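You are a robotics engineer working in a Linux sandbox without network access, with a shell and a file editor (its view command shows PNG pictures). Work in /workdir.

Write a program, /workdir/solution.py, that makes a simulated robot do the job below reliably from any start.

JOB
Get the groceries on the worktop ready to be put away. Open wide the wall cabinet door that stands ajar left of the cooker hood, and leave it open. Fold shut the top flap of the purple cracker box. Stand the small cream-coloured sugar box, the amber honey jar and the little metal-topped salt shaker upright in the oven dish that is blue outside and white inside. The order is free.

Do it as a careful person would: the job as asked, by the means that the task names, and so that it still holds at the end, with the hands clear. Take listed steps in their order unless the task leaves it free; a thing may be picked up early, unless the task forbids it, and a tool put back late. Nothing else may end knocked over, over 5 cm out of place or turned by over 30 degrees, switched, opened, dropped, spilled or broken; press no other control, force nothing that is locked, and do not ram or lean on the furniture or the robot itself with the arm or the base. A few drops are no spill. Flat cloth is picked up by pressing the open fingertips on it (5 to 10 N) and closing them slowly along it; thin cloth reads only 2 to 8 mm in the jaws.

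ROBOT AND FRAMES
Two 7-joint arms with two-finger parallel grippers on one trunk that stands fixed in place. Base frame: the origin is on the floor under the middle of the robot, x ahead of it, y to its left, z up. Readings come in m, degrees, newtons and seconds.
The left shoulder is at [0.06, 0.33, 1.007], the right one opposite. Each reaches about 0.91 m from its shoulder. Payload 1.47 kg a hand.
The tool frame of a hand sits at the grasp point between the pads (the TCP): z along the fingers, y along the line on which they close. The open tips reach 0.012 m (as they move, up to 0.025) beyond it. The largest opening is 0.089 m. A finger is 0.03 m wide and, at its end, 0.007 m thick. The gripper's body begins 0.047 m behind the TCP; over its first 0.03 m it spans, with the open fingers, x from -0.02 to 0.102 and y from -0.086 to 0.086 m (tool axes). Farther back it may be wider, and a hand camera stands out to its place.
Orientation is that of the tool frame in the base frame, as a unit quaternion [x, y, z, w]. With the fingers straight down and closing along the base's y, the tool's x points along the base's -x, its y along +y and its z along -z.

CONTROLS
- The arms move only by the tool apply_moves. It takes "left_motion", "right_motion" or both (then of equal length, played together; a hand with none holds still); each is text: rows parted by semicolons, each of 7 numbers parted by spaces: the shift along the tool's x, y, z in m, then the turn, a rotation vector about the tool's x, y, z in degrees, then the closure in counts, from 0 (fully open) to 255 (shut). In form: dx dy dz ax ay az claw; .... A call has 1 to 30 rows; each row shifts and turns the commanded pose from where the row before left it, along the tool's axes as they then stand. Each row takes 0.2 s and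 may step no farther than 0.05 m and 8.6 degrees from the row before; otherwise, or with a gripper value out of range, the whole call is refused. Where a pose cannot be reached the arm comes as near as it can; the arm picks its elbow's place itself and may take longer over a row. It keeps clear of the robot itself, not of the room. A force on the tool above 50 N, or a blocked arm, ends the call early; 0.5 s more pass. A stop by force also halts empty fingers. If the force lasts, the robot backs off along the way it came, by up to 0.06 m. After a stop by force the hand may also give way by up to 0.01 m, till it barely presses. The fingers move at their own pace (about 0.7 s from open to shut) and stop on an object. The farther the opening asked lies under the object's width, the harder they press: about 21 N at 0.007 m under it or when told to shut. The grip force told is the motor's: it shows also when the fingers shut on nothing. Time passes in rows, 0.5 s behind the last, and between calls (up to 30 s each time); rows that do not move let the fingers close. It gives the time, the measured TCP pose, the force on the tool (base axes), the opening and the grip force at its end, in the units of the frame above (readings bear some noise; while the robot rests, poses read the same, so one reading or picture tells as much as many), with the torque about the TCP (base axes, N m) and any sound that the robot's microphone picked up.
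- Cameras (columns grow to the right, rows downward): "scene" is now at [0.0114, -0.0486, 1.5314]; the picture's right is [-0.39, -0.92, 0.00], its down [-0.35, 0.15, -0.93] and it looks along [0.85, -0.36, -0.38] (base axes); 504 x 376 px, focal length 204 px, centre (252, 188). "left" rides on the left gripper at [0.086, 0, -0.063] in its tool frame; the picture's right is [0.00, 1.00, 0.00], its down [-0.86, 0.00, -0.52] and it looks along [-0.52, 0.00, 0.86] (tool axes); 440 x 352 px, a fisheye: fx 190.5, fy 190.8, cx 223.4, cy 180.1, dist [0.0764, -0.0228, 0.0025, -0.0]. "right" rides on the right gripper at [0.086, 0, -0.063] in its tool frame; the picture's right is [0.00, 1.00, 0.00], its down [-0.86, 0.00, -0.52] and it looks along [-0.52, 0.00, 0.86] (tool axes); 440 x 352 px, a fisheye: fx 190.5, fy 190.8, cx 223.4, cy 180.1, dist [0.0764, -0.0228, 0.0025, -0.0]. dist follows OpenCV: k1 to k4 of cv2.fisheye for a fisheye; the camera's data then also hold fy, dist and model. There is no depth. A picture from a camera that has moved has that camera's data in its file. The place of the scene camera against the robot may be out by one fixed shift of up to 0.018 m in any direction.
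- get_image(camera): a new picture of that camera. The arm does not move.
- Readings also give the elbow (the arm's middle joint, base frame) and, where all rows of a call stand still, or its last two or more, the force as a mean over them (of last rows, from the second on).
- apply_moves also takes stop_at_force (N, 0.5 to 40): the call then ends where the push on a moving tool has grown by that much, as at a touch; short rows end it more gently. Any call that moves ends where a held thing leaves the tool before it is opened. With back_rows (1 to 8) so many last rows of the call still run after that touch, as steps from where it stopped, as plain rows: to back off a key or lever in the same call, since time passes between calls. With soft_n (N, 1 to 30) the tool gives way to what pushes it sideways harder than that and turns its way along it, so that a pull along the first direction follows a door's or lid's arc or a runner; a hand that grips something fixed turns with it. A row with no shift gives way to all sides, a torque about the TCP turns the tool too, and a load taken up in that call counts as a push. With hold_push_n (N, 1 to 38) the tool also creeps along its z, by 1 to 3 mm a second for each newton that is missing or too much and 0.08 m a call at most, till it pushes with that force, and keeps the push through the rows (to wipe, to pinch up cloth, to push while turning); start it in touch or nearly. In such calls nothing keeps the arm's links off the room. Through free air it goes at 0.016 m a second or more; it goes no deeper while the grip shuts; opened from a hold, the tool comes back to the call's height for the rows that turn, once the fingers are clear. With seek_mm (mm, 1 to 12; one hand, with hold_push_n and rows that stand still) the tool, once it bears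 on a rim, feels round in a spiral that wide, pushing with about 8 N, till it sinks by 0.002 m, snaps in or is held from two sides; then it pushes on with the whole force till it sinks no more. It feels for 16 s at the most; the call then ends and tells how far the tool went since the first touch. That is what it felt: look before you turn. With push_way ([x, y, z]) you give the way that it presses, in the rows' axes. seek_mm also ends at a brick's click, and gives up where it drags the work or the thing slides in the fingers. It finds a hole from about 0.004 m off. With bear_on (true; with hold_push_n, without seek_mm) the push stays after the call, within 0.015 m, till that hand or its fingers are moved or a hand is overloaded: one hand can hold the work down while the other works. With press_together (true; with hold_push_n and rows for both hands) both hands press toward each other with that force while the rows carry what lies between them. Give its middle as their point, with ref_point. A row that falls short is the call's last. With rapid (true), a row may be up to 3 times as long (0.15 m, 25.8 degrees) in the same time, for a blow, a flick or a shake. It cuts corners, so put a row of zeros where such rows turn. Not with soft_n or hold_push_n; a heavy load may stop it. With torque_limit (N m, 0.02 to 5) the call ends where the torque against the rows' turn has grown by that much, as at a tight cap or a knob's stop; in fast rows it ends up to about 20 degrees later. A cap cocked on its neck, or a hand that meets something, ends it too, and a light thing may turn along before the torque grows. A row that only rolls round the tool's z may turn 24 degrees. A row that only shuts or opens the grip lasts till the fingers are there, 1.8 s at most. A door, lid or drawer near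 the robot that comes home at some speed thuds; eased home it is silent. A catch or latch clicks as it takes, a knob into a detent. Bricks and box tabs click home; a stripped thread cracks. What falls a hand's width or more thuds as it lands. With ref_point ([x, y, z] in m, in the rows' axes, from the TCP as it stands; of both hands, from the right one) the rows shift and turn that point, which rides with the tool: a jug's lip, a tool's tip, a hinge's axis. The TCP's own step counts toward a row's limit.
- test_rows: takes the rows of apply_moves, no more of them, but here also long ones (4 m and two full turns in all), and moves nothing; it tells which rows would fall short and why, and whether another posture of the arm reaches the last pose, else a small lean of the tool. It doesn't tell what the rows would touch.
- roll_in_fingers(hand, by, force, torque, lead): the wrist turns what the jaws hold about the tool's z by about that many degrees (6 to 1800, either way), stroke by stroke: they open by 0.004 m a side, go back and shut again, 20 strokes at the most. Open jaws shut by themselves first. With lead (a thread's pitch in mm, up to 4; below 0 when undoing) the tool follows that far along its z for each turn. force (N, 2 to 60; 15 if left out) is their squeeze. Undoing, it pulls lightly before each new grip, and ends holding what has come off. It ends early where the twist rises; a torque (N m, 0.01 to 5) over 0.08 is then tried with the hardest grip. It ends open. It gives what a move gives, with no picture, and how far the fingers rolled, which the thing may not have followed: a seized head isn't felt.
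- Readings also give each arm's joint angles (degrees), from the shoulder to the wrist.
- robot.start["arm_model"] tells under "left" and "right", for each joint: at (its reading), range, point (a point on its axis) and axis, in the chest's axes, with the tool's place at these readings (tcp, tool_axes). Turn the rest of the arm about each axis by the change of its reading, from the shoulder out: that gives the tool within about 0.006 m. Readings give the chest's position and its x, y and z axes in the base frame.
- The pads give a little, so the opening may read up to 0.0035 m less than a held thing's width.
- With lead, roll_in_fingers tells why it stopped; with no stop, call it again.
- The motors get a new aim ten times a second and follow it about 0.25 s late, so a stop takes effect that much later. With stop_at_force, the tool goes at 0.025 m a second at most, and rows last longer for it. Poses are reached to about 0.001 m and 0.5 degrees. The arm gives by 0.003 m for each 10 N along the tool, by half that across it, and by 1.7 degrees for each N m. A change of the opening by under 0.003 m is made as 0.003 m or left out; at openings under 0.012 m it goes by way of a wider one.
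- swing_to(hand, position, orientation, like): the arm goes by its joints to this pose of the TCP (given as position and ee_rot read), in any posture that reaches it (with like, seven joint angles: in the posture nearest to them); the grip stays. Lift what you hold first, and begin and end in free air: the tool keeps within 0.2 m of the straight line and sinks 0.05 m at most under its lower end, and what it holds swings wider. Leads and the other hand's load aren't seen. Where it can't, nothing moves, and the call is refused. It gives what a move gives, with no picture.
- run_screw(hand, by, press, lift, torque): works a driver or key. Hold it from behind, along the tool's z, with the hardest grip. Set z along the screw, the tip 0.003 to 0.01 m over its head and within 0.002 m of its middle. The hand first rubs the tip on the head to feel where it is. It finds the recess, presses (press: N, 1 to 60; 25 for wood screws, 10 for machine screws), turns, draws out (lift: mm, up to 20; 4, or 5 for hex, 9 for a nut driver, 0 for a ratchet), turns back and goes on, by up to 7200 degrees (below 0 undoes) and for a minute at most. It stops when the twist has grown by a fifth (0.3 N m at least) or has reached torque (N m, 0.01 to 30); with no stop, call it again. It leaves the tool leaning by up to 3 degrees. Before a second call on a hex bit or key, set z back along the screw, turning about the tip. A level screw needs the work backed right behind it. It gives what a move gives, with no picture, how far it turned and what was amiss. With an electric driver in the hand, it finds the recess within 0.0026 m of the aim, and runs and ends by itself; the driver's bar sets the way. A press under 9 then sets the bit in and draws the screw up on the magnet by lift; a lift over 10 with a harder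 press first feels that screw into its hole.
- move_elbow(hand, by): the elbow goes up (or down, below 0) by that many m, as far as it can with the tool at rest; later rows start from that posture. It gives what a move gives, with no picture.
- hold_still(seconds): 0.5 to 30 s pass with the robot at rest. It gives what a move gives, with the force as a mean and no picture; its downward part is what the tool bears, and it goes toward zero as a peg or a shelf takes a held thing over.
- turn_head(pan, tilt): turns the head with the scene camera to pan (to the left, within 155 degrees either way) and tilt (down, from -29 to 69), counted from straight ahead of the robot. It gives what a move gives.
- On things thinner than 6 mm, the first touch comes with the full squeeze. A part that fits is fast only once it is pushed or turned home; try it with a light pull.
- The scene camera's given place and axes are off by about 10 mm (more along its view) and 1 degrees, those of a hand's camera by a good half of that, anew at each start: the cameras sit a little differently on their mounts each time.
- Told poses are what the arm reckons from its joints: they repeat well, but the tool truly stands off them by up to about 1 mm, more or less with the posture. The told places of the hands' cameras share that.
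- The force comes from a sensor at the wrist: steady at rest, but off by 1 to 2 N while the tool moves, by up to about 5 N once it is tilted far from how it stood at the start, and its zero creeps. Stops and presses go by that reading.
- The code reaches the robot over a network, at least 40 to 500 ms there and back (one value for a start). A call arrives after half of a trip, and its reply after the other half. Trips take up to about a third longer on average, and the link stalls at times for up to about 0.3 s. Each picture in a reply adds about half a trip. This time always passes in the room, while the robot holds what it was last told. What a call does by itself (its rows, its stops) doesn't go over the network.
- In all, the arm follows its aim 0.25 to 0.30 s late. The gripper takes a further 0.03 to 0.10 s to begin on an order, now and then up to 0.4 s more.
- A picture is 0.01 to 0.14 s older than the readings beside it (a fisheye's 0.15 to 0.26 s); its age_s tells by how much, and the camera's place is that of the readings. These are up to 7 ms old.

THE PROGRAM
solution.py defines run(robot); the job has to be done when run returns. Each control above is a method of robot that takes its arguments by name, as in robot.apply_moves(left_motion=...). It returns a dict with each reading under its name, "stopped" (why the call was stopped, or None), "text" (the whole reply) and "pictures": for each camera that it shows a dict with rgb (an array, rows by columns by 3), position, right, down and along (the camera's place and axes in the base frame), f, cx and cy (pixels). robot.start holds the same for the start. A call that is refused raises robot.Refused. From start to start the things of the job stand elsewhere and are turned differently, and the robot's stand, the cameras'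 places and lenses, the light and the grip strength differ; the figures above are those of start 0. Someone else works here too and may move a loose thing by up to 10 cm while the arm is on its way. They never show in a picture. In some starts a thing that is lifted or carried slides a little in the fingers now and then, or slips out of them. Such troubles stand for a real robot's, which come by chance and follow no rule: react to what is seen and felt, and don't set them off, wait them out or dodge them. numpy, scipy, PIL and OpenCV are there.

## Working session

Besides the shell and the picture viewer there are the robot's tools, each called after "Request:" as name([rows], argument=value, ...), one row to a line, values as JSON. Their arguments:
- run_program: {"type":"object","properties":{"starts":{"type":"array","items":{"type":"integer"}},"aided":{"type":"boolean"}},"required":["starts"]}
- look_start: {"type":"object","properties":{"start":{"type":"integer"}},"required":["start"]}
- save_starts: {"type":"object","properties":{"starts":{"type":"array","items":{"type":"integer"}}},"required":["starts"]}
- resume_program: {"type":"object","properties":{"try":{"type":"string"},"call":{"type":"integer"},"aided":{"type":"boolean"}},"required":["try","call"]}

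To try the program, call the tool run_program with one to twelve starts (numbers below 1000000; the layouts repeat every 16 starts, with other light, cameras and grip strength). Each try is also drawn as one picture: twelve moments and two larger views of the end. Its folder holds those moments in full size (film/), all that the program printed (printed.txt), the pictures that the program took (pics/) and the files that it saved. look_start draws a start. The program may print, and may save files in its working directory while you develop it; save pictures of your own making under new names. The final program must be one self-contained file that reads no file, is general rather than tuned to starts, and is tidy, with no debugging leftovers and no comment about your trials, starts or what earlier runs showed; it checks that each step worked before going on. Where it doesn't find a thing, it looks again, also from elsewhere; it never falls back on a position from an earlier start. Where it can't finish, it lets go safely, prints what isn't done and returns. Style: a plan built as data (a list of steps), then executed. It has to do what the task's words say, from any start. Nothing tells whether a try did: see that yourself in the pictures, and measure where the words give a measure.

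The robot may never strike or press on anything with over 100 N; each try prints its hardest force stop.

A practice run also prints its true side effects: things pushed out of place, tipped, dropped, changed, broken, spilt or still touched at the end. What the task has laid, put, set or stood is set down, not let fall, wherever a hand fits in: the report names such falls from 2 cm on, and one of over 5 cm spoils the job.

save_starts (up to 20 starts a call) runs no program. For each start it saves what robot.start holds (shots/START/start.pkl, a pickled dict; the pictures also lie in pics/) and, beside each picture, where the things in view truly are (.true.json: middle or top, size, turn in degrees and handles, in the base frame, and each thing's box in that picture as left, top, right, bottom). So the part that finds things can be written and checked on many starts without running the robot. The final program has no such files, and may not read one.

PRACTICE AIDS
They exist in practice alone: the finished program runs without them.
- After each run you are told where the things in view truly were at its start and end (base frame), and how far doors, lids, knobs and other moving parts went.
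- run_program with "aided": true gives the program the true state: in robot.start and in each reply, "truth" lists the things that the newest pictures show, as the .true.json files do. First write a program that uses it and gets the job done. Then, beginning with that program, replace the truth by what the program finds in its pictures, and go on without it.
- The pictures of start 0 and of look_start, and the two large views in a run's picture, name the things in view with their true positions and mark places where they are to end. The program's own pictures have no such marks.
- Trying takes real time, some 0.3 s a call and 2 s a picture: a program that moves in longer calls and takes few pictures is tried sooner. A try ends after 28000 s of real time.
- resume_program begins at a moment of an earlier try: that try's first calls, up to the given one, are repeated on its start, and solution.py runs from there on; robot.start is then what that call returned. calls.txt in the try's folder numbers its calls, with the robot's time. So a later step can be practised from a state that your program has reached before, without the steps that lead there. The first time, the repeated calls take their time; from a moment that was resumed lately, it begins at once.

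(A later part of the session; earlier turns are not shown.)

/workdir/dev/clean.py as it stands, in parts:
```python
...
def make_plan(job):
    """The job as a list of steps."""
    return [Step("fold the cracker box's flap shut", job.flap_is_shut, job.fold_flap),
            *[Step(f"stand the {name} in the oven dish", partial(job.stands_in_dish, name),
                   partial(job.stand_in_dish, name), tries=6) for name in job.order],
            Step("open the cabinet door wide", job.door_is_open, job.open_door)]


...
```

Request:
run_program(starts=[200,201,202,203,204,205,206,207,208,209], aided=true)

```text
start 200: the program ran to its end; ended at 476 s after 266 calls; force stops 0; side effects: none; picture: runs/023_start200/film.png
truly, at the start (base frame, m): middle wall cabinet right door middle [0.628, -0.539, 1.846], turned to 29.0 degrees (shut 0.0, open 100.0); cracker box flap middle [0.612, 0.24, 1.158], turned to 59.9 degrees (shut 0.0, open 190.0); sugar box middle [0.704, -0.548, 1.0], turned 1.0 degrees; oven dish middle [0.66, 0.0, 0.945], turned 0.0 degrees; honey jar middle [0.589, -0.281, 0.963], turned 160.0 degrees; salt shaker middle [0.868, -0.296, 0.959], turned 76.0 degrees; lid middle [0.589, -0.281, 1.007], turned 160.0 degrees; cracker sleeve middle [0.6, 0.274, 1.019], turned -90.0 degrees; cracker box middle [0.6, 0.24, 1.02], turned -90.0 degrees; cracker sleeve middle [0.6, 0.206, 1.019], turned -70.0 degrees
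truly, at the end (base frame, m): middle wall cabinet right door middle [0.628, -0.539, 1.846], turned to 29.0 degrees (shut 0.0, open 100.0); cracker box flap middle [0.612, 0.24, 1.158], turned to 59.9 degrees (shut 0.0, open 190.0); sugar box middle [0.611, -0.044, 1.006], turned -2.0 degrees; oven dish middle [0.66, 0.0, 0.945], turned 0.0 degrees; honey jar middle [0.726, 0.001, 0.969], turned -165.0 degrees; salt shaker middle [0.614, 0.033, 0.965], turned 139.0 degrees; sugar box flap middle [0.611, -0.048, 1.091], turned to -0.0 degrees (shut 0.0, open 190.0); cracker sleeve middle [0.6, 0.274, 1.019], turned -90.0 degrees; cracker box middle [0.6, 0.24, 1.02], turned -90.0 degrees; cracker sleeve middle [0.6, 0.206, 1.019], turned -70.0 degrees
truly, parts that move: middle wall cabinet right door turns from 0 (shut) to 100 (open) degrees: 29 at the start, 29 to 29 on the way, 29 at the end; cracker box flap turns from 0 (shut) to 190 (open) degrees: 59.9 at the start, 59.9 to 59.9 on the way, 59.9 at the end; front left burner knob turns from 0 (shut) to 160 (open) degrees: 0 at the start, 0 to 0 on the way, 0 at the end; sugar box flap turns from 0 (shut) to 190 (open) degrees: -0 at the start, -0 to 6.8 on the way, -0 at the end; back left burner knob turns from 0 (shut) to 160 (open) degrees: 0 at the start, 0 to 0 on the way, 0 at the end; wide top drawer slides from 0 (shut) to 480 (open) mm: 0 at the start, 0 to 0 on the way, 0 at the end

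start 201: the program ran to its end; ended at 444 s after 218 calls; force stops 0; side effects: none; picture: runs/023_start201/film.png
truly, at the start (base frame, m): middle wall cabinet right door middle [0.578, -0.589, 1.846], turned to 29.0 degrees (shut 0.0, open 100.0); cracker box flap middle [0.562, 0.19, 1.158], turned to 59.9 degrees (shut 0.0, open 190.0); sugar box middle [0.537, -0.611, 1.0], turned 89.0 degrees; oven dish middle [0.733, -0.064, 0.945], turned -14.0 degrees; honey jar middle [0.52, -0.26, 0.963], turned -90.0 degrees; salt shaker middle [0.47, -0.35, 0.959], turned 112.0 degrees; lid middle [0.52, -0.26, 1.007], turned -90.0 degrees; cracker sleeve middle [0.55, 0.224, 1.019], turned -90.0 degrees; cracker box middle [0.55, 0.19, 1.02], turned -90.0 degrees; cracker sleeve middle [0.55, 0.156, 1.019], turned -70.0 degrees; sugar box flap middle [0.541, -0.611, 1.085], turned to -0.0 degrees (shut 0.0, open 190.0)
truly, at the end (base frame, m): middle wall cabinet right door middle [0.578, -0.589, 1.846], turned to 29.0 degrees (shut 0.0, open 100.0); cracker box flap middle [0.562, 0.19, 1.158], turned to 59.9 degrees (shut 0.0, open 190.0); sugar box middle [0.769, -0.118, 1.006], turned 167.0 degrees; oven dish middle [0.733, -0.064, 0.945], turned -14.0 degrees; honey jar middle [0.695, -0.035, 0.969], turned -80.0 degrees; salt shaker middle [0.804, -0.048, 0.965], turned -36.0 degrees; cracker sleeve middle [0.55, 0.224, 1.019], turned -90.0 degrees; cracker sleeve middle [0.55, 0.156, 1.019], turned -70.0 degrees; cracker box middle [0.55, 0.19, 1.02], turned -90.0 degrees; lid middle [0.695, -0.035, 1.013], turned -80.0 degrees; sugar box flap middle [0.769, -0.114, 1.091], turned to -0.0 degrees (shut 0.0, open 190.0)
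truly, parts that move: middle wall cabinet right door turns from 0 (shut) to 100 (open) degrees: 29 at the start, 29 to 29 on the way, 29 at the end; cracker box flap turns from 0 (shut) to 190 (open) degrees: 59.9 at the start, 59.9 to 59.9 on the way, 59.9 at the end; sugar box flap turns from 0 (shut) to 190 (open) degrees: -0 at the start, -0 to 4.2 on the way, -0 at the end; front left burner knob turns from 0 (shut) to 160 (open) degrees: 0 at the start, 0 to 0 on the way, 0 at the end; toaster browning dial turns from 0 (shut) to 250 (open) degrees: 100 at the start, 100 to 100 on the way, 100 at the end; toaster lever slides from 0 (shut) to 76 (open) mm: -0 at the start, -0 to -0 on the way, -0 at the end; wide top drawer slides from 0 (shut) to 480 (open) mm: 0 at the start, 0 to 0 on the way, 0 at the end; back left burner knob turns from 0 (shut) to 160 (open) degrees: 0 at the start, 0 to 0 on the way, 0 at the end

start 202: the program ran to its end; ended at 652 s after 361 calls; force stops 0; side effects: sugar box tipped; spilled 11 ml or g; sugar box was dropped, not set down; something was spilt; sugar box was let fall 5 cm into its place; picture: runs/023_start202/film.png
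truly, at the start (base frame, m): middle wall cabinet right door middle [0.528, -0.589, 1.846], turned to 29.0 degrees (shut 0.0, open 100.0); cracker box flap middle [0.512, 0.19, 1.158], turned to 59.9 degrees (shut 0.0, open 190.0); sugar box middle [0.403, -0.421, 1.0], turned 5.0 degrees; oven dish middle [0.56, -0.05, 0.945], turned 0.0 degrees; honey jar middle [0.507, -0.231, 0.963], turned -67.0 degrees; salt shaker middle [0.757, -0.209, 0.959], turned 161.0 degrees; sugar box flap middle [0.403, -0.425, 1.085], turned to -0.0 degrees (shut 0.0, open 190.0); cracker sleeve middle [0.5, 0.224, 1.019], turned -90.0 degrees; lid middle [0.507, -0.231, 1.007], turned -67.0 degrees; cracker box middle [0.5, 0.19, 1.02], turned -90.0 degrees; cracker sleeve middle [0.5, 0.156, 1.019], turned -70.0 degrees
truly, at the end (base frame, m): middle wall cabinet right door middle [0.528, -0.589, 1.846], turned to 29.0 degrees (shut 0.0, open 100.0); cracker box flap middle [0.512, 0.19, 1.158], turned to 59.9 degrees (shut 0.0, open 190.0); sugar box middle [0.495, -0.176, 0.987], turned 0.0 degrees; oven dish middle [0.56, -0.05, 0.945], turned 0.0 degrees; honey jar middle [0.626, -0.049, 0.969], turned -115.0 degrees; salt shaker middle [0.515, -0.018, 0.965], turned -99.0 degrees; sugar box flap middle [0.495, -0.106, 1.052], turned to 28.5 degrees (shut 0.0, open 190.0); cracker sleeve middle [0.5, 0.224, 1.019], turned -90.0 degrees; lid middle [0.626, -0.049, 1.013], turned -115.0 degrees; cracker box middle [0.5, 0.19, 1.02], turned -90.0 degrees; cracker sleeve middle [0.5, 0.156, 1.019], turned -70.0 degrees
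truly, parts that move: middle wall cabinet right door turns from 0 (shut) to 100 (open) degrees: 29 at the start, 29 to 29 on the way, 29 at the end; cracker box flap turns from 0 (shut) to 190 (open) degrees: 59.9 at the start, 59.9 to 59.9 on the way, 59.9 at the end; sugar box flap turns from 0 (shut) to 190 (open) degrees: -0 at the start, -0 to 28.5 on the way, 28.5 at the end; front left burner knob turns from 0 (shut) to 160 (open) degrees: 0 at the start, 0 to 0 on the way, 0 at the end; toaster browning dial turns from 0 (shut) to 250 (open) degrees: 100 at the start, 100 to 100 on the way, 100 at the end; toaster lever slides from 0 (shut) to 76 (open) mm: -0 at the start, -0 to -0 on the way, -0 at the end; wide top drawer slides from 0 (shut) to 480 (open) mm: 0 at the start, 0 to 0 on the way, 0 at the end

start 203: the program ran to its end; ended at 544 s after 248 calls; force stops 0; side effects: none; picture: runs/023_start203/film.png
truly, at the start (base frame, m): middle wall cabinet right door middle [0.578, -0.489, 1.846], turned to 29.0 degrees (shut 0.0, open 100.0); cracker box flap middle [0.562, 0.29, 1.158], turned to 59.9 degrees (shut 0.0, open 190.0); sugar box middle [0.688, -0.438, 1.0], turned 124.0 degrees; oven dish middle [0.805, 0.069, 0.945], turned -149.0 degrees; honey jar middle [0.463, -0.223, 0.963], turned 51.0 degrees; salt shaker middle [0.766, -0.341, 0.959], turned 64.0 degrees; lid middle [0.463, -0.223, 1.007], turned 51.0 degrees; cracker sleeve middle [0.55, 0.324, 1.019], turned -90.0 degrees; cracker box middle [0.55, 0.29, 1.02], turned -90.0 degrees; cracker sleeve middle [0.55, 0.256, 1.019], turned -70.0 degrees; sugar box flap middle [0.691, -0.436, 1.085], turned to -0.0 degrees (shut 0.0, open 190.0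)
truly, at the end (base frame, m): middle wall cabinet right door middle [0.578, -0.489, 1.846], turned to 29.0 degrees (shut 0.0, open 100.0); cracker box flap middle [0.562, 0.29, 1.158], turned to 59.9 degrees (shut 0.0, open 190.0); sugar box middle [0.728, 0.077, 1.006], turned -148.0 degrees; oven dish middle [0.805, 0.069, 0.945], turned -149.0 degrees; honey jar middle [0.829, 0.067, 0.969], turned 43.0 degrees; salt shaker middle [0.746, 0.017, 0.965], turned -31.0 degrees; cracker sleeve middle [0.55, 0.324, 1.019], turned -90.0 degrees; cracker box middle [0.55, 0.29, 1.02], turned -90.0 degrees; cracker sleeve middle [0.55, 0.256, 1.019], turned -70.0 degrees; sugar box flap middle [0.726, 0.081, 1.091], turned to -0.0 degrees (shut 0.0, open 190.0)
truly, parts that move: middle wall cabinet right door turns from 0 (shut) to 100 (open) degrees: 29 at the start, 29 to 29 on the way, 29 at the end; cracker box flap turns from 0 (shut) to 190 (open) degrees: 59.9 at the start, 59.9 to 59.9 on the way, 59.9 at the end; sugar box flap turns from 0 (shut) to 190 (open) degrees: -0 at the start, -0 to 0.2 on the way, -0 at the end; front left burner knob turns from 0 (shut) to 160 (open) degrees: 0 at the start, 0 to 0 on the way, 0 at the end; back left burner knob turns from 0 (shut) to 160 (open) degrees: 0 at the start, 0 to 0 on the way, 0 at the end; wide top drawer slides from 0 (shut) to 480 (open) mm: 0 at the start, 0 to 0 on the way, 0 at the end

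start 204: the program ran to its end; ended at 368 s after 192 calls; force stops 0; side effects: none; picture: runs/023_start204/film.png
truly, at the start (base frame, m): middle wall cabinet right door middle [0.628, -0.639, 1.846], turned to 29.0 degrees (shut 0.0, open 100.0); cracker box flap middle [0.612, 0.14, 1.158], turned to 59.9 degrees (shut 0.0, open 190.0); sugar box middle [0.648, -0.689, 1.0], turned -48.0 degrees; oven dish middle [0.754, -0.096, 0.945], turned -178.0 degrees; honey jar middle [0.546, -0.34, 0.963], turned -153.0 degrees; salt shaker middle [0.66, -0.433, 0.959], turned 141.0 degrees; lid middle [0.546, -0.34, 1.007], turned -153.0 degrees; cracker sleeve middle [0.6, 0.174, 1.019], turned -90.0 degrees; cracker box middle [0.6, 0.14, 1.02], turned -90.0 degrees; cracker sleeve middle [0.6, 0.106, 1.019], turned -70.0 degrees
truly, at the end (base frame, m): middle wall cabinet right door middle [0.628, -0.639, 1.846], turned to 29.0 degrees (shut 0.0, open 100.0); cracker box flap middle [0.612, 0.14, 1.158], turned to 59.9 degrees (shut 0.0, open 190.0); sugar box middle [0.705, -0.142, 1.006], turned 0.0 degrees; oven dish middle [0.754, -0.096, 0.945], turned -178.0 degrees; honey jar middle [0.845, -0.073, 0.969], turned -93.0 degrees; salt shaker middle [0.708, -0.067, 0.965], turned -167.0 degrees; sugar box flap middle [0.706, -0.146, 1.091], turned to -0.0 degrees (shut 0.0, open 190.0); cracker sleeve middle [0.6, 0.106, 1.019], turned -70.0 degrees; cracker box middle [0.6, 0.14, 1.02], turned -90.0 degrees; cracker sleeve middle [0.6, 0.174, 1.019], turned -90.0 degrees
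truly, parts that move: middle wall cabinet right door turns from 0 (shut) to 100 (open) degrees: 29 at the start, 29 to 29 on the way, 29 at the end; cracker box flap turns from 0 (shut) to 190 (open) degrees: 59.9 at the start, 59.9 to 59.9 on the way, 59.9 at the end; sugar box flap turns from 0 (shut) to 190 (open) degrees: -0 at the start, -0 to 0.4 on the way, -0 at the end; toaster browning dial turns from 0 (shut) to 250 (open) degrees: 100 at the start, 100 to 100 on the way, 100 at the end; wide top drawer slides from 0 (shut) to 480 (open) mm: 0 at the start, 0 to 0 on the way, 0 at the end; front left burner knob turns from 0 (shut) to 160 (open) degrees: 0 at the start, 0 to 0 on the way, 0 at the end; back left burner knob turns from 0 (shut) to 160 (open) degrees: 0 at the start, 0 to 0 on the way, 0 at the end

start 205: the program ran to its end; ended at 582 s after 347 calls; force stops 0; side effects: honey jar tipped; picture: runs/023_start205/film.png
truly, at the start (base frame, m): middle wall cabinet right door middle [0.628, -0.539, 1.846], turned to 29.0 degrees (shut 0.0, open 100.0); cracker box flap middle [0.612, 0.24, 1.158], turned to 59.9 degrees (shut 0.0, open 190.0); sugar box middle [0.708, -0.216, 1.0], turned -167.0 degrees; oven dish middle [0.673, -0.042, 0.945], turned -177.0 degrees; honey jar middle [0.574, -0.226, 0.963], turned -166.0 degrees; salt shaker middle [0.664, -0.374, 0.959], turned -108.0 degrees; lid middle [0.574, -0.226, 1.007], turned -166.0 degrees; cracker sleeve middle [0.6, 0.274, 1.019], turned -90.0 degrees; cracker box middle [0.6, 0.24, 1.02], turned -90.0 degrees; cracker sleeve middle [0.6, 0.206, 1.019], turned -70.0 degrees; sugar box flap middle [0.707, -0.212, 1.085], turned to -0.0 degrees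 (shut 0.0, open 190.0)
truly, at the end (base frame, m): middle wall cabinet right door middle [0.628, -0.539, 1.846], turned to 29.0 degrees (shut 0.0, open 100.0); cracker box flap middle [0.612, 0.24, 1.158], turned to 59.9 degrees (shut 0.0, open 190.0); sugar box middle [0.627, -0.056, 1.006], turned -154.0 degrees; oven dish middle [0.673, -0.042, 0.945], turned -177.0 degrees; honey jar middle [0.639, -0.193, 0.95], turned 110.0 degrees; salt shaker middle [0.721, -0.004, 0.965], turned -81.0 degrees; sugar box flap middle [0.625, -0.052, 1.091], turned to -0.0 degrees (shut 0.0, open 190.0); cracker sleeve middle [0.6, 0.274, 1.019], turned -90.0 degrees; cracker box middle [0.6, 0.24, 1.02], turned -90.0 degrees; cracker sleeve middle [0.6, 0.206, 1.019], turned -70.0 degrees
truly, parts that move: middle wall cabinet right door turns from 0 (shut) to 100 (open) degrees: 29 at the start, 29 to 29 on the way, 29 at the end; cracker box flap turns from 0 (shut) to 190 (open) degrees: 59.9 at the start, 59.9 to 59.9 on the way, 59.9 at the end; sugar box flap turns from 0 (shut) to 190 (open) degrees: -0 at the start, -0 to -0 on the way, -0 at the end; front left burner knob turns from 0 (shut) to 160 (open) degrees: 0 at the start, 0 to 0 on the way, 0 at the end; back left burner knob turns from 0 (shut) to 160 (open) degrees: 0 at the start, 0 to 0 on the way, 0 at the end; wide top drawer slides from 0 (shut) to 480 (open) mm: 0 at the start, 0 to 0 on the way, 0 at the end

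start 206: the program ran to its end; ended at 402 s after 187 calls; force stops 0; side effects: none; picture: runs/023_start206/film.png
truly, at the start (base frame, m): middle wall cabinet right door middle [0.478, -0.689, 1.846], turned to 29.0 degrees (shut 0.0, open 100.0); cracker box flap middle [0.462, 0.09, 1.158], turned to 59.9 degrees (shut 0.0, open 190.0); sugar box middle [0.343, -0.539, 1.0], turned 158.0 degrees; oven dish middle [0.665, -0.145, 0.945], turned 169.0 degrees; honey jar middle [0.375, -0.37, 0.963], turned -57.0 degrees; salt shaker middle [0.794, -0.329, 0.959], turned -46.0 degrees; lid middle [0.375, -0.37, 1.007], turned -57.0 degrees; sugar box flap middle [0.344, -0.535, 1.085], turned to -0.0 degrees (shut 0.0, open 190.0); cracker sleeve middle [0.45, 0.124, 1.019], turned -90.0 degrees; cracker box middle [0.45, 0.09, 1.02], turned -90.0 degrees; cracker sleeve middle [0.45, 0.056, 1.019], turned -70.0 degrees; toaster browning dial middle [0.577, 0.56, 0.953], turned to 100.0 degrees (shut 0.0, open 250.0)
truly, at the end (base frame, m): middle wall cabinet right door middle [0.478, -0.689, 1.846], turned to 29.0 degrees (shut 0.0, open 100.0); cracker box flap middle [0.462, 0.09, 1.158], turned to 59.9 degrees (shut 0.0, open 190.0); sugar box middle [0.609, -0.178, 1.006], turned 166.0 degrees; oven dish middle [0.665, -0.145, 0.945], turned 169.0 degrees; honey jar middle [0.733, -0.141, 0.969], turned -119.0 degrees; salt shaker middle [0.625, -0.105, 0.965], turned 36.0 degrees; cracker sleeve middle [0.45, 0.056, 1.019], turned -70.0 degrees; sugar box flap middle [0.61, -0.175, 1.091], turned to -0.0 degrees (shut 0.0, open 190.0); cracker box middle [0.45, 0.09, 1.02], turned -90.0 degrees; cracker sleeve middle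 [0.45, 0.124, 1.019], turned -90.0 degrees
truly, parts that move: middle wall cabinet right door turns from 0 (shut) to 100 (open) degrees: 29 at the start, 29 to 29 on the way, 29 at the end; cracker box flap turns from 0 (shut) to 190 (open) degrees: 59.9 at the start, 59.9 to 59.9 on the way, 59.9 at the end; sugar box flap turns from 0 (shut) to 190 (open) degrees: -0 at the start, -0 to 0.1 on the way, -0 at the end; toaster browning dial turns from 0 (shut) to 250 (open) degrees: 100 at the start, 100 to 100 on the way, 100 at the end; toaster lever slides from 0 (shut) to 76 (open) mm: -0 at the start, -0 to -0 on the way, -0 at the end; wide top drawer slides from 0 (shut) to 480 (open) mm: 0 at the start, 0 to 0 on the way, 0 at the end; front left burner knob turns from 0 (shut) to 160 (open) degrees: 0 at the start, 0 to 0 on the way, 0 at the end

start 207: the program ran to its end; ended at 1472 s after 831 calls; force stops 0; side effects: none; picture: runs/023_start207/film.png
truly, at the start (base frame, m): middle wall cabinet right door middle [0.578, -0.589, 1.846], turned to 29.0 degrees (shut 0.0, open 100.0); cracker box flap middle [0.562, 0.19, 1.158], turned to 59.9 degrees (shut 0.0, open 190.0); sugar box middle [0.704, -0.321, 1.0], turned 173.0 degrees; oven dish middle [0.668, -0.065, 0.945], turned -172.0 degrees; honey jar middle [0.543, -0.271, 0.963], turned -150.0 degrees; salt shaker middle [0.715, -0.49, 0.959], turned 125.0 degrees; lid middle [0.543, -0.271, 1.007], turned -150.0 degrees; cracker sleeve middle [0.55, 0.224, 1.019], turned -90.0 degrees; cracker box middle [0.55, 0.19, 1.02], turned -90.0 degrees; cracker sleeve middle [0.55, 0.156, 1.019], turned -70.0 degrees; sugar box flap middle [0.704, -0.317, 1.085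], turned to -0.0 degrees (shut 0.0, open 190.0)
truly, at the end (base frame, m): middle wall cabinet right door middle [0.578, -0.589, 1.846], turned to 29.0 degrees (shut 0.0, open 100.0); cracker box flap middle [0.562, 0.19, 1.158], turned to 59.9 degrees (shut 0.0, open 190.0); sugar box middle [0.625, -0.082, 1.006], turned -156.0 degrees; oven dish middle [0.668, -0.064, 0.945], turned -172.0 degrees; honey jar middle [0.459, -0.597, 0.963], turned 93.0 degrees; salt shaker middle [0.732, -0.039, 0.965], turned 148.0 degrees; sugar box flap middle [0.624, -0.078, 1.091], turned to -0.0 degrees (shut 0.0, open 190.0); cracker sleeve middle [0.55, 0.224, 1.019], turned -90.0 degrees; cracker sleeve middle [0.55, 0.156, 1.019], turned -70.0 degrees; cracker box middle [0.55, 0.19, 1.02], turned -90.0 degrees
truly, parts that move: middle wall cabinet right door turns from 0 (shut) to 100 (open) degrees: 29 at the start, 29 to 29 on the way, 29 at the end; cracker box flap turns from 0 (shut) to 190 (open) degrees: 59.9 at the start, 59.9 to 59.9 on the way, 59.9 at the end; sugar box flap turns from 0 (shut) to 190 (open) degrees: -0 at the start, -0 to -0 on the way, -0 at the end; front left burner knob turns from 0 (shut) to 160 (open) degrees: 0 at the start, 0 to 0 on the way, 0 at the end; toaster browning dial turns from 0 (shut) to 250 (open) degrees: 100 at the start, 100 to 100 on the way, 100 at the end; toaster lever slides from 0 (shut) to 76 (open) mm: -0 at the start, -0 to -0 on the way, -0 at the end; wide top drawer slides from 0 (shut) to 480 (open) mm: 0 at the start, 0 to 0 on the way, 0 at the end; back left burner knob turns from 0 (shut) to 160 (open) degrees: 0 at the start, 0 to 0 on the way, 0 at the end

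start 208: the program ran to its end; ended at 773 s after 388 calls; force stops 0; side effects: none; picture: runs/023_start208/film.png
truly, at the start (base frame, m): middle wall cabinet right door middle [0.578, -0.589, 1.846], turned to 29.0 degrees (shut 0.0, open 100.0); cracker box flap middle [0.562, 0.19, 1.158], turned to 59.9 degrees (shut 0.0, open 190.0); sugar box middle [0.544, -0.578, 1.0], turned 44.0 degrees; oven dish middle [0.699, -0.085, 0.945], turned -6.0 degrees; honey jar middle [0.482, -0.318, 0.963], turned -100.0 degrees; salt shaker middle [0.799, -0.45, 0.959], turned 148.0 degrees; lid middle [0.482, -0.318, 1.007], turned -100.0 degrees; cracker sleeve middle [0.55, 0.224, 1.019], turned -90.0 degrees; cracker box middle [0.55, 0.19, 1.02], turned -90.0 degrees; cracker sleeve middle [0.55, 0.156, 1.019], turned -70.0 degrees; sugar box flap middle [0.547, -0.581, 1.085], turned to -0.0 degrees (shut 0.0, open 190.0)
truly, at the end (base frame, m): middle wall cabinet right door middle [0.578, -0.589, 1.846], turned to 29.0 degrees (shut 0.0, open 100.0); cracker box flap middle [0.562, 0.19, 1.158], turned to 59.9 degrees (shut 0.0, open 190.0); sugar box middle [0.651, -0.109, 1.006], turned -10.0 degrees; oven dish middle [0.699, -0.085, 0.945], turned -6.0 degrees; honey jar middle [0.765, -0.091, 0.969], turned -87.0 degrees; salt shaker middle [0.691, -0.037, 0.965], turned -163.0 degrees; sugar box flap middle [0.651, -0.113, 1.091], turned to -0.0 degrees (shut 0.0, open 190.0); cracker sleeve middle [0.55, 0.224, 1.019], turned -90.0 degrees; cracker sleeve middle [0.55, 0.156, 1.019], turned -70.0 degrees; cracker box middle [0.55, 0.19, 1.02], turned -90.0 degrees
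truly, parts that move: middle wall cabinet right door turns from 0 (shut) to 100 (open) degrees: 29 at the start, 29 to 29 on the way, 29 at the end; cracker box flap turns from 0 (shut) to 190 (open) degrees: 59.9 at the start, 59.9 to 59.9 on the way, 59.9 at the end; sugar box flap turns from 0 (shut) to 190 (open) degrees: -0 at the start, -0 to 2.8 on the way, -0 at the end; front left burner knob turns from 0 (shut) to 160 (open) degrees: 0 at the start, 0 to 0 on the way, 0 at the end; toaster browning dial turns from 0 (shut) to 250 (open) degrees: 100 at the start, 100 to 100 on the way, 100 at the end; toaster lever slides from 0 (shut) to 76 (open) mm: -0 at the start, -0 to -0 on the way, -0 at the end; wide top drawer slides from 0 (shut) to 480 (open) mm: 0 at the start, 0 to 0 on the way, 0 at the end; back left burner knob turns from 0 (shut) to 160 (open) degrees: 0 at the start, 0 to 0 on the way, 0 at the end

start 209: the program ran to its end; ended at 552 s after 280 calls; force stops 0; side effects: none; picture: runs/023_start209/film.png
truly, at the start (base frame, m): middle wall cabinet right door middle [0.578, -0.639, 1.846], turned to 29.0 degrees (shut 0.0, open 100.0); cracker box flap middle [0.562, 0.14, 1.158], turned to 59.9 degrees (shut 0.0, open 190.0); sugar box middle [0.503, -0.502, 1.0], turned 23.0 degrees; oven dish middle [0.642, -0.11, 0.945], turned 168.0 degrees; honey jar middle [0.545, -0.332, 0.963], turned -159.0 degrees; salt shaker middle [0.712, -0.455, 0.959], turned -179.0 degrees; sugar box flap middle [0.505, -0.506, 1.085], turned to -0.0 degrees (shut 0.0, open 190.0); lid middle [0.545, -0.332, 1.007], turned -159.0 degrees; cracker sleeve middle [0.55, 0.174, 1.019], turned -90.0 degrees; cracker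 box middle [0.55, 0.14, 1.02], turned -90.0 degrees; cracker sleeve middle [0.55, 0.106, 1.019], turned -70.0 degrees
truly, at the end (base frame, m): middle wall cabinet right door middle [0.578, -0.639, 1.846], turned to 29.0 degrees (shut 0.0, open 100.0); cracker box flap middle [0.562, 0.14, 1.158], turned to 59.9 degrees (shut 0.0, open 190.0); sugar box middle [0.649, -0.156, 1.006], turned -14.0 degrees; oven dish middle [0.642, -0.107, 0.945], turned 167.0 degrees; honey jar middle [0.75, -0.092, 0.969], turned -177.0 degrees; salt shaker middle [0.606, -0.064, 0.965], turned -109.0 degrees; sugar box flap middle [0.648, -0.16, 1.091], turned to -0.0 degrees (shut 0.0, open 190.0); cracker sleeve middle [0.55, 0.106, 1.019], turned -70.0 degrees; cracker box middle [0.55, 0.14, 1.02], turned -90.0 degrees; cracker sleeve middle [0.55, 0.174, 1.019], turned -90.0 degrees
truly, parts that move: middle wall cabinet right door turns from 0 (shut) to 100 (open) degrees: 29 at the start, 29 to 29 on the way, 29 at the end; cracker box flap turns from 0 (shut) to 190 (open) degrees: 59.9 at the start, 59.9 to 59.9 on the way, 59.9 at the end; sugar box flap turns from 0 (shut) to 190 (open) degrees: -0 at the start, -0 to -0 on the way, -0 at the end; front left burner knob turns from 0 (shut) to 160 (open) degrees: 0 at the start, 0 to 0 on the way, 0 at the end; toaster browning dial turns from 0 (shut) to 250 (open) degrees: 100 at the start, 100 to 100 on the way, 100 at the end; toaster lever slides from 0 (shut) to 76 (open) mm: -0 at the start, -0 to -0 on the way, -0 at the end; wide top drawer slides from 0 (shut) to 480 (open) mm: 0 at the start, 0 to 0 on the way, 0 at the end; back left burner knob turns from 0 (shut) to 160 (open) degrees: 0 at the start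, 0 to 0 on the way, 0 at the end
```

```bash
cd /workdir; for s in 200 201 203 204 205 206 207 208 209; do echo == $s; grep  "^PLAN\|^Setback\|^DROPPED\|NOT DONE\|SWING" runs/023_start$s/log.txt | sed 's/Setback in trying to stand the//; s/in the oven dish//; s/heading/h/; s/SWING.*/SWING/' | cut -c1-110 | head -42; done
```

```text
== 200
PLAN 79s honey jar cost 0.01 tilt 35 h -0 -> 27
 honey jar : the right arm was stopped: stopped in row 6 (right hand): the held thing left the tool; the comma
PLAN 156s honey jar cost 0.01 tilt 35 h -0 -> 26
PLAN 202s salt shaker cost 0.05 tilt 35 h -0 -> 33
DROPPED salt shaker row 9
 salt shaker : the right arm was stopped: stopped in row 7 (right hand): the held thing left the tool; the com
PLAN 274s salt shaker cost 0.05 tilt 35 h -0 -> 33
 salt shaker : the right arm was stopped: stopped in row 11 (right hand): the held thing left the tool; the co
PLAN 350s salt shaker cost 0.05 tilt 35 h -0 -> 33
PLAN 394s sugar box cost 0.04 tilt 40 h 1 -> -3
== 201
PLAN 81s salt shaker cost 0.05 tilt 35 h 45 -> 22
PLAN 140s salt shaker cost 0.05 tilt 35 h 45 -> 22
DROPPED salt shaker row 3
 salt shaker : dropped on purpose.
PLAN 228s salt shaker cost 0.18 tilt 55 h 179 -> 21
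PLAN 302s honey jar cost 0.01 tilt 35 h 15 -> 25
PLAN 349s sugar box cost 0.05 tilt 40 h -94 -> -13
== 203
PLAN 93s honey jar cost 0.10 tilt 55 h 30 -> 27
PLAN 151s salt shaker cost 0.10 tilt 35 h -60 -> 27
DROPPED salt shaker row 4
 salt shaker : dropped on purpose.
PLAN 251s salt shaker cost 0.15 tilt 65 h 123 -> 13
PLAN 322s salt shaker cost 0.08 tilt 35 h 13 -> 27
PLAN 385s salt shaker cost 0.09 tilt 35 h 15 -> 27
PLAN 435s sugar box cost 0.15 tilt 40 h -56 -> 31
== 204
PLAN 81s honey jar cost 0.02 tilt 45 h -0 -> 2
DROPPED honey jar row 7
 honey jar : dropped on purpose.
PLAN 173s honey jar cost 0.06 tilt 55 h 103 -> 18
PLAN 234s salt shaker cost 0.05 tilt 35 h -15 -> 37
PLAN 279s sugar box cost 0.03 tilt 40 h -49 -> 1
== 205
PLAN 74s salt shaker cost 0.05 tilt 35 h 15 -> 41
PLAN 124s honey jar cost 0.03 tilt 35 h 60 -> 13
DROPPED honey jar row 4
 honey jar : dropped on purpose.
 honey jar : there is no way to bring the honey jar into the dish.
PLAN 259s sugar box cost 0.01 tilt 40 h 12 -> 26
PLAN 312s sugar box cost 0.01 tilt 40 h 11 -> 26
 honey jar : there is no way to bring the honey jar into the dish.
 honey jar : there is no way to bring the honey jar into the dish.
NOT DONE: stand the honey jar 
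== 206
PLAN 95s honey jar cost 0.01 tilt 35 h -15 -> 15
DROPPED honey jar row 3
 honey jar : dropped on purpose.
PLAN 188s honey jar cost 0.06 tilt 55 h 83 -> 16
PLAN 251s salt shaker cost 0.10 tilt 35 h -60 -> 22
PLAN 306s sugar box cost 0.04 tilt 40 h -20 -> -15
== 207
PLAN 80s honey jar cost 0.02 tilt 35 h 45 -> 7
PLAN 135s honey jar cost 0.02 tilt 35 h 45 -> 7
DROPPED honey jar row 8
 honey jar : dropped on purpose.
PLAN 217s honey jar cost 0.40 tilt 65 h 68 -> 39
PLAN 232s honey jar cost 0.42 tilt 65 h 68 -> 39
PLAN 248s honey jar cost 0.33 tilt 65 h 72 -> 39
PLAN 264s honey jar cost 0.39 tilt 65 h 69 -> 39
PLAN 280s honey jar cost 0.39 tilt 65 h 69 -> 39
 honey jar : the honey jar does not stay in one place.
PLAN 349s honey jar cost 0.35 tilt 65 h 67 -> 39
PLAN 373s honey jar cost 0.35 tilt 65 h 71 -> 39
PLAN 388s honey jar cost 0.36 tilt 65 h 71 -> 39
PLAN 403s honey jar cost 0.39 tilt 65 h 70 -> 39
PLAN 417s honey jar cost 0.30 tilt 55 h 73 -> 24
 honey jar : the honey jar does not stay in one place.
PLAN 489s honey jar cost 0.32 tilt 65 h 70 -> 39
PLAN 504s honey jar cost 0.41 tilt 65 h 69 -> 39
PLAN 520s honey jar cost 0.31 tilt 55 h 72 -> 24
PLAN 536s honey jar cost 0.34 tilt 65 h 72 -> 39
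PLAN 551s honey jar cost 0.32 tilt 65 h 72 -> 39
 honey jar : the honey jar does not stay in one place.
PLAN 624s honey jar cost 0.25 tilt 55 h 71 -> 24
PLAN 640s honey jar cost 0.33 tilt 55 h 72 -> 24
PLAN 657s honey jar cost 0.35 tilt 65 h 71 -> 39
PLAN 673s honey jar cost 0.34 tilt 55 h 72 -> 24
PLAN 690s honey jar cost 0.30 tilt 55 h 72 -> 24
 honey jar : the honey jar does not stay in one place.
PLAN 761s honey jar cost 0.32 tilt 65 h 69 -> 39
PLAN 777s honey jar cost 0.37 tilt 65 h 70 -> 39
PLAN 794s honey jar cost 0.35 tilt 65 h 70 -> 39
PLAN 810s honey jar cost 0.36 tilt 65 h 71 -> 39
PLAN 828s honey jar cost 0.39 tilt 65 h 70 -> 39
 honey jar : the honey jar does not stay in one place.
PLAN 898s salt shaker cost 0.04 tilt 35 h -0 -> 23
PLAN 953s sugar box cost 0.01 tilt 30 h -8 -> 24
PLAN 1057s honey jar cost 0.05 tilt 115 h -113 -> -69
PLAN 1077s honey jar cost 0.05 tilt 115 h -109 -> -69
PLAN 1099s honey jar cost 0.05 tilt 115 h 63 -> -104
 honey jar : the fingers did not close on the honey jar.
PLAN 1168s honey jar cost 0.01 tilt 35 h 45 -> -25
PLAN 1213s honey jar cost 0.00 tilt 35 h -25 -> -34
== 208
PLAN 82s honey jar cost 0.01 tilt 35 h -0 -> 19
 honey jar : the right arm was stopped: stopped in row 5 (right hand): the held thing left the tool; the comma
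PLAN 162s honey jar cost 0.01 tilt 35 h -0 -> 19
PLAN 212s salt shaker cost 0.05 tilt 35 h -30 -> 25
DROPPED salt shaker row 4
 salt shaker : dropped on purpose.
PLAN 303s salt shaker cost 0.30 tilt 115 h 39 -> -100
PLAN 369s salt shaker cost 0.29 tilt 115 h 78 -> 51
PLAN 424s salt shaker cost 0.30 tilt 55 h 47 -> 40
PLAN 442s salt shaker cost 0.30 tilt 55 h -128 -> 40
 salt shaker : the right arm was stopped: stopped in row 11 (right hand): the held thing left the tool; the co
PLAN 539s salt shaker cost 0.29 tilt 115 h 64 -> 51
PLAN 593s salt shaker cost 0.31 tilt 55 h 50 -> 40
PLAN 615s salt shaker cost 0.31 tilt 55 h -129 -> 40
PLAN 678s sugar box cost 0.04 tilt 30 h 46 -> -9
== 209
PLAN 79s honey jar cost 0.01 tilt 35 h -0 -> 18
DROPPED honey jar row 3
 honey jar : dropped on purpose.
PLAN 166s honey jar cost 0.67 tilt 65 h 83 -> 20
PLAN 192s honey jar cost 0.06 tilt 115 h -97 -> 18
PLAN 266s honey jar cost 0.06 tilt 55 h -163 -> 19
PLAN 370s salt shaker cost 0.05 tilt 35 h -45 -> 26
PLAN 424s salt shaker cost 0.05 tilt 35 h -45 -> 26
PLAN 469s sugar box cost 0.03 tilt 30 h 20 -> -13
```

```bash
cd /workdir; grep -v "assess\[\|flap" runs/023_start207/log.txt | cut -c1-150 | sed -n '/DROPPED/,$p' | head -36; echo ......; grep -v "assess\[\|flap\|search" runs/023_start207/log.txt | cut -c1-150 | sed -n '/PLAN 898/,$p'
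```

```text
DROPPED honey jar row 8
      truth honey jar [0.542, -0.27, 0.982] -> [0.544, -0.226, 0.97] tilt 47
Setback in trying to stand the honey jar in the oven dish: dropped on purpose.
  search[27] oven dish   [ 0.67  -0.063] q0.90 s4.9 x5.142 err [2 1 0] 0°
  search[27] cracker box [0.549 0.19 ] q0.75 s2.7 x2.447 err [-1  0  0] -1°
  search[27] sugar box   [ 0.702 -0.32 ] q0.87 s5.0 x2.677 err [-2  1  0] -1°
  search[27] sugar box   [ 0.739 -0.324] LYING q0.45 s5.0 x1.092 err [ 35  -3 -40] -0° WRONG STANCE
  search[27] sugar box   [ 0.751 -0.302] LYING q0.15 s5.0 x0.401 err [ 47  19 -65] -58° WRONG STANCE
  search[27] honey jar   [ 0.545 -0.22 ] q0.45 s3.1 x0.807 err [ 1  6 -5] WRONG STANCE
  search[27] honey jar   [ 0.553 -0.219] LYING q0.67 s3.1 x1.359 err [  9   7 -20]
  search[27] salt shaker [ 0.71  -0.488] q0.90 s5.0 x1.460 err [-5  2  0]
  search[27] salt shaker [ 0.71  -0.486] LYING q0.49 s4.8 x0.896 err [ -5   4 -23] WRONG STANCE
  locate[29] honey jar   [ 0.549 -0.227] LYING q0.59 s1.8 x2.559 err [  5  -1 -20]
PLAN 217s honey jar cost 0.40 tilt 65 heading 68 -> 39
  locate[30] honey jar   [ 0.543 -0.25 ] LYING q0.31 s2.8 x2.310 err [ -1 -24 -20]
  locate[32] honey jar   [ 0.55  -0.227] LYING q0.75 s1.8 x3.156 err [  6  -1 -20]
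PLAN 232s honey jar cost 0.42 tilt 65 heading 68 -> 39
  locate[33] honey jar   [ 0.544 -0.242] LYING q0.39 s2.8 x2.792 err [  0 -16 -20]
  locate[35] honey jar   [ 0.549 -0.227] LYING q0.70 s1.8 x2.971 err [  5  -1 -20]
PLAN 248s honey jar cost 0.33 tilt 65 heading 72 -> 39
  locate[36] honey jar   [ 0.543 -0.243] LYING q0.36 s2.8 x2.562 err [ -1 -17 -20]
  locate[38] honey jar   [ 0.55  -0.229] LYING q0.70 s1.8 x3.040 err [  6  -3 -20]
PLAN 264s honey jar cost 0.39 tilt 65 heading 69 -> 39
  locate[39] honey jar   [ 0.543 -0.249] LYING q0.37 s2.8 x2.748 err [ -1 -23 -20]
  locate[41] honey jar   [ 0.55  -0.228] LYING q0.74 s1.8 x3.108 err [  6  -2 -20]
PLAN 280s honey jar cost 0.39 tilt 65 heading 69 -> 39
  locate[42] honey jar   [ 0.542 -0.249] LYING q0.37 s2.8 x2.712 err [ -2 -23 -20]
Setback in trying to stand the honey jar in the oven dish: the honey jar does not stay in one place.
  search[50] oven dish   [ 0.669 -0.063] q0.91 s4.8 x5.133 err [1 1 0] -1°
  search[50] cracker box [0.549 0.19 ] q0.74 s2.7 x2.439 err [-1  0  0] -1°
  search[50] sugar box   [ 0.704 -0.32 ] q0.89 s5.0 x2.683 err [0 1 0] -1°
  search[50] sugar box   [ 0.739 -0.322] LYING q0.47 s5.0 x1.109 err [ 35  -1 -40] 0° WRONG STANCE
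  search[50] sugar box   [ 0.75  -0.299] LYING q0.17 s5.0 x0.416 err [ 46  22 -65] -54° WRONG STANCE
  search[50] honey jar   [ 0.544 -0.22 ] q0.47 s3.1 x0.841 err [ 0  6 -5] WRONG STANCE
  search[50] honey jar   [ 0.551 -0.219] LYING q0.69 s3.1 x1.414 err [  7   7 -20]
  search[50] salt shaker [ 0.711 -0.487] q0.90 s5.0 x1.466 err [-4  3  0]
......
PLAN 898s salt shaker cost 0.04 tilt 35 heading -0 -> 23
  locate[144] salt shaker [ 0.713 -0.489] q0.83 s1.0 x1.188 err [-2  1  0]
  locate[144] sugar box   [ 0.707 -0.312] q0.68 s0.5 x1.110 err [3 9 0] -50°
  locate[144] honey jar   [ 0.522 -0.241] LYING q0.88 s0.2 x0.217 err [-23 -14 -20]
  locate[145] salt shaker [ 0.715 -0.49 ] q0.70 s1.0 x1.652 err [0 0 0]
    grip 0.0000 -> 0.0389 28 N
    grip 0.0309 -> 0.0389 28 N
      truth salt shaker [0.715, -0.49, 0.959] -> [0.715, -0.49, 0.979] tilt 1
      truth salt shaker [0.715, -0.49, 0.979] -> [0.683, -0.257, 1.185] tilt 0
      truth salt shaker [0.683, -0.257, 1.185] -> [0.732, -0.041, 1.04] tilt 0
  locate[146] oven dish   [ 0.668 -0.062] q0.93 s0.4 x3.064 err [0 2 0] 0°
      truth salt shaker [0.732, -0.041, 1.039] -> [0.731, -0.039, 1.008] tilt 0
      truth salt shaker [0.731, -0.039, 1.008] -> [0.732, -0.039, 0.971] tilt 1
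      truth salt shaker [0.732, -0.039, 0.971] -> [0.732, -0.039, 0.965] tilt 1
    939s apply_moves stopped in row 6 (right hand): the force on the tool changed by as much as was asked; the  []
PLAN 953s sugar box cost 0.01 tilt 30 heading -8 -> 24
  locate[149] sugar box   [ 0.701 -0.319] q0.96 s1.0 x1.728 err [-3  2  0] 0°
  locate[149] oven dish   [ 0.668 -0.06 ] q0.95 s0.7 x1.572 err [0 4 0] -1°
  locate[149] cracker box [0.55 0.18] q0.86 s0.2 x0.104 err [  0 -10   0] -4°
  locate[149] honey jar   [ 0.53  -0.223] LYING q0.89 s0.7 x0.884 err [-15   4 -20]
  locate[150] sugar box   [ 0.702 -0.319] q0.92 s1.0 x3.102 err [-2  2  0] -0°
    grip 0.0000 -> 0.0381 28 N
    grip 0.0301 -> 0.0381 28 N
      truth sugar box [0.704, -0.319, 1.001] -> [0.704, -0.319, 1.019] tilt 1
      truth sugar box [0.704, -0.319, 1.019] -> [0.626, -0.083, 1.081] tilt 0
  locate[151] oven dish   [ 0.667 -0.064] q0.93 s0.4 x1.624 err [-1  0  0] -1°
      truth sugar box [0.626, -0.083, 1.081] -> [0.625, -0.082, 1.05] tilt 0
      truth sugar box [0.625, -0.082, 1.05] -> [0.625, -0.082, 1.013] tilt 0
      truth sugar box [0.625, -0.082, 1.013] -> [0.626, -0.082, 1.007] tilt 0
    988s apply_moves stopped in row 6 (right hand): the force on the tool changed by as much as was asked; the  []
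    1001s apply_moves stopped in row 21 (right hand): the force on the tool changed by as much as was asked; the []
  locate[163] honey jar   [ 0.55  -0.233] LYING q0.56 s1.9 x2.579 err [  5  -6 -20]
PLAN 1057s honey jar cost 0.05 tilt 115 heading -113 -> -69
  locate[164] honey jar   [ 0.55 -0.22] LYING q0.48 s2.4 x3.002 err [  5   7 -20]
  locate[166] honey jar   [ 0.55  -0.227] LYING q0.53 s1.8 x2.309 err [  5   0 -20]
PLAN 1077s honey jar cost 0.05 tilt 115 heading -109 -> -69
  locate[167] honey jar   [ 0.548 -0.22 ] LYING q0.44 s2.4 x2.895 err [  3   7 -20]
  locate[169] honey jar   [ 0.547 -0.232] LYING q0.49 s1.9 x2.238 err [  2  -5 -20]
PLAN 1099s honey jar cost 0.05 tilt 115 heading 63 -> -104
  locate[170] honey jar   [ 0.551 -0.228] LYING q0.53 s2.7 x4.744 err [  6  -1 -20]
  locate[171] honey jar   [ 0.552 -0.226] LYING q0.44 s2.7 x4.408 err [  7   1 -20]
    grip 0.0000 -> 0.0775 26 N
Setback in trying to stand the honey jar in the oven dish: the fingers did not close on the honey jar.
      truth honey jar [0.548, -0.227, 0.97] -> [0.544, -0.269, 0.963] tilt 0
PLAN 1168s honey jar cost 0.01 tilt 35 heading 45 -> -25
  locate[180] honey jar   [ 0.542 -0.27 ] q0.67 s1.0 x2.080 err [-2 -1  2]
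  locate[180] oven dish   [ 0.668 -0.065] q0.85 s0.5 x1.168 err [ 0 -1  0] -1°
  locate[181] honey jar   [ 0.543 -0.269] q0.54 s1.0 x3.062 err [-1  0  2]
    grip 0.0000 -> 0.0691 28 N
    grip 0.0611 -> 0.0691 28 N
      truth honey jar [0.544, -0.269, 0.963] -> [0.544, -0.268, 0.983] tilt 1
      truth honey jar [0.544, -0.268, 0.983] -> [0.456, -0.515, 1.042] tilt 0
      truth honey jar [0.457, -0.515, 1.042] -> [0.456, -0.515, 1.006] tilt 0
      truth honey jar [0.456, -0.515, 1.006] -> [0.457, -0.516, 0.969] tilt 0
      truth honey jar [0.457, -0.516, 0.969] -> [0.457, -0.515, 0.963] tilt 0
    1200s apply_moves stopped in row 6 (right hand): the force on the tool changed by as much as was asked; the  []
PLAN 1213s honey jar cost 0.00 tilt 35 heading -25 -> -34
  locate[185] honey jar   [ 0.455 -0.517] q0.52 s1.0 x1.621 err [-2 -2  2]
  locate[186] honey jar   [ 0.452 -0.513] q0.46 s1.0 x2.602 err [-5  2  2]
    grip 0.0000 -> 0.0691 28 N
    grip 0.0611 -> 0.0691 28 N
      truth honey jar [0.457, -0.515, 0.963] -> [0.457, -0.515, 0.982] tilt 1
      truth honey jar [0.457, -0.515, 0.982] -> [0.46, -0.597, 1.043] tilt 0
      truth honey jar [0.46, -0.597, 1.043] -> [0.461, -0.598, 1.006] tilt 0
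      truth honey jar [0.461, -0.598, 1.006] -> [0.459, -0.597, 0.968] tilt 1
    1239s apply_moves stopped in row 5 (right hand): the force on the tool changed by as much as was asked; the  []
PLAN 1250s honey jar cost 0.00 tilt 35 heading -34 -> -30
  locate[190] honey jar   [ 0.456 -0.595] q0.57 s1.0 x1.762 err [-4  2  2]
  locate[191] honey jar   [ 0.455 -0.595] q0.48 s1.0 x2.722 err [-5  2  2]
    grip 0.0000 -> 0.0691 28 N
    grip 0.0611 -> 0.0691 28 N
      truth honey jar [0.46, -0.597, 0.963] -> [0.458, -0.598, 0.982] tilt 0
      truth honey jar [0.458, -0.598, 0.982] -> [0.459, -0.556, 1.043] tilt 0
      truth honey jar [0.46, -0.556, 1.043] -> [0.458, -0.557, 1.007] tilt 1
      truth honey jar [0.458, -0.557, 1.007] -> [0.459, -0.557, 0.97] tilt 1
      truth honey jar [0.459, -0.557, 0.97] -> [0.459, -0.557, 0.963] tilt 1
    1277s apply_moves stopped in row 6 (right hand): the force on the tool changed by as much as was asked; the  []
PLAN 1287s honey jar cost 0.00 tilt 35 heading -30 -> -28
  locate[195] honey jar   [ 0.455 -0.555] q0.56 s1.0 x1.747 err [-4  3  2]
  locate[196] honey jar   [ 0.454 -0.556] q0.45 s1.0 x2.569 err [-5  2  2]
    grip 0.0000 -> 0.0691 28 N
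    grip 0.0611 -> 0.0691 27 N
      truth honey jar [0.459, -0.559, 0.963] -> [0.459, -0.559, 0.982] tilt 0
      truth honey jar [0.459, -0.559, 0.982] -> [0.49, -0.557, 1.043] tilt 1
      truth honey jar [0.49, -0.557, 1.043] -> [0.49, -0.557, 1.007] tilt 0
      truth honey jar [0.49, -0.557, 1.007] -> [0.49, -0.557, 0.969] tilt 0
      truth honey jar [0.49, -0.557, 0.969] -> [0.49, -0.557, 0.963] tilt 0
    1314s apply_moves stopped in row 6 (right hand): the force on the tool changed by as much as was asked; the  []
PLAN 1324s honey jar cost 0.00 tilt 35 heading -28 -> -34
  locate[200] honey jar   [ 0.485 -0.555] q0.49 s1.0 x1.508 err [-5  2  2]
  locate[201] honey jar   [ 0.486 -0.557] q0.39 s1.0 x2.178 err [-4  0  2]
    grip 0.0000 -> 0.0691 28 N
    grip 0.0611 -> 0.0691 27 N
      truth honey jar [0.49, -0.558, 0.963] -> [0.489, -0.56, 0.98] tilt 0
      truth honey jar [0.489, -0.56, 0.98] -> [0.458, -0.596, 1.042] tilt 0
      truth honey jar [0.458, -0.597, 1.043] -> [0.459, -0.596, 1.005] tilt 0
      truth honey jar [0.459, -0.596, 1.005] -> [0.459, -0.596, 0.968] tilt 0
    1350s apply_moves stopped in row 6 (right hand): the force on the tool changed by as much as was asked; the  []
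Setback in trying to stand the honey jar in the oven dish: there is no way to bring the honey jar into the dish.
NOT DONE: stand the honey jar in the oven dish
Done: stand the salt shaker in the oven dish
Done: stand the sugar box in the oven dish
Done: open the cabinet door wide
END sim 1472s cpu 356s
```

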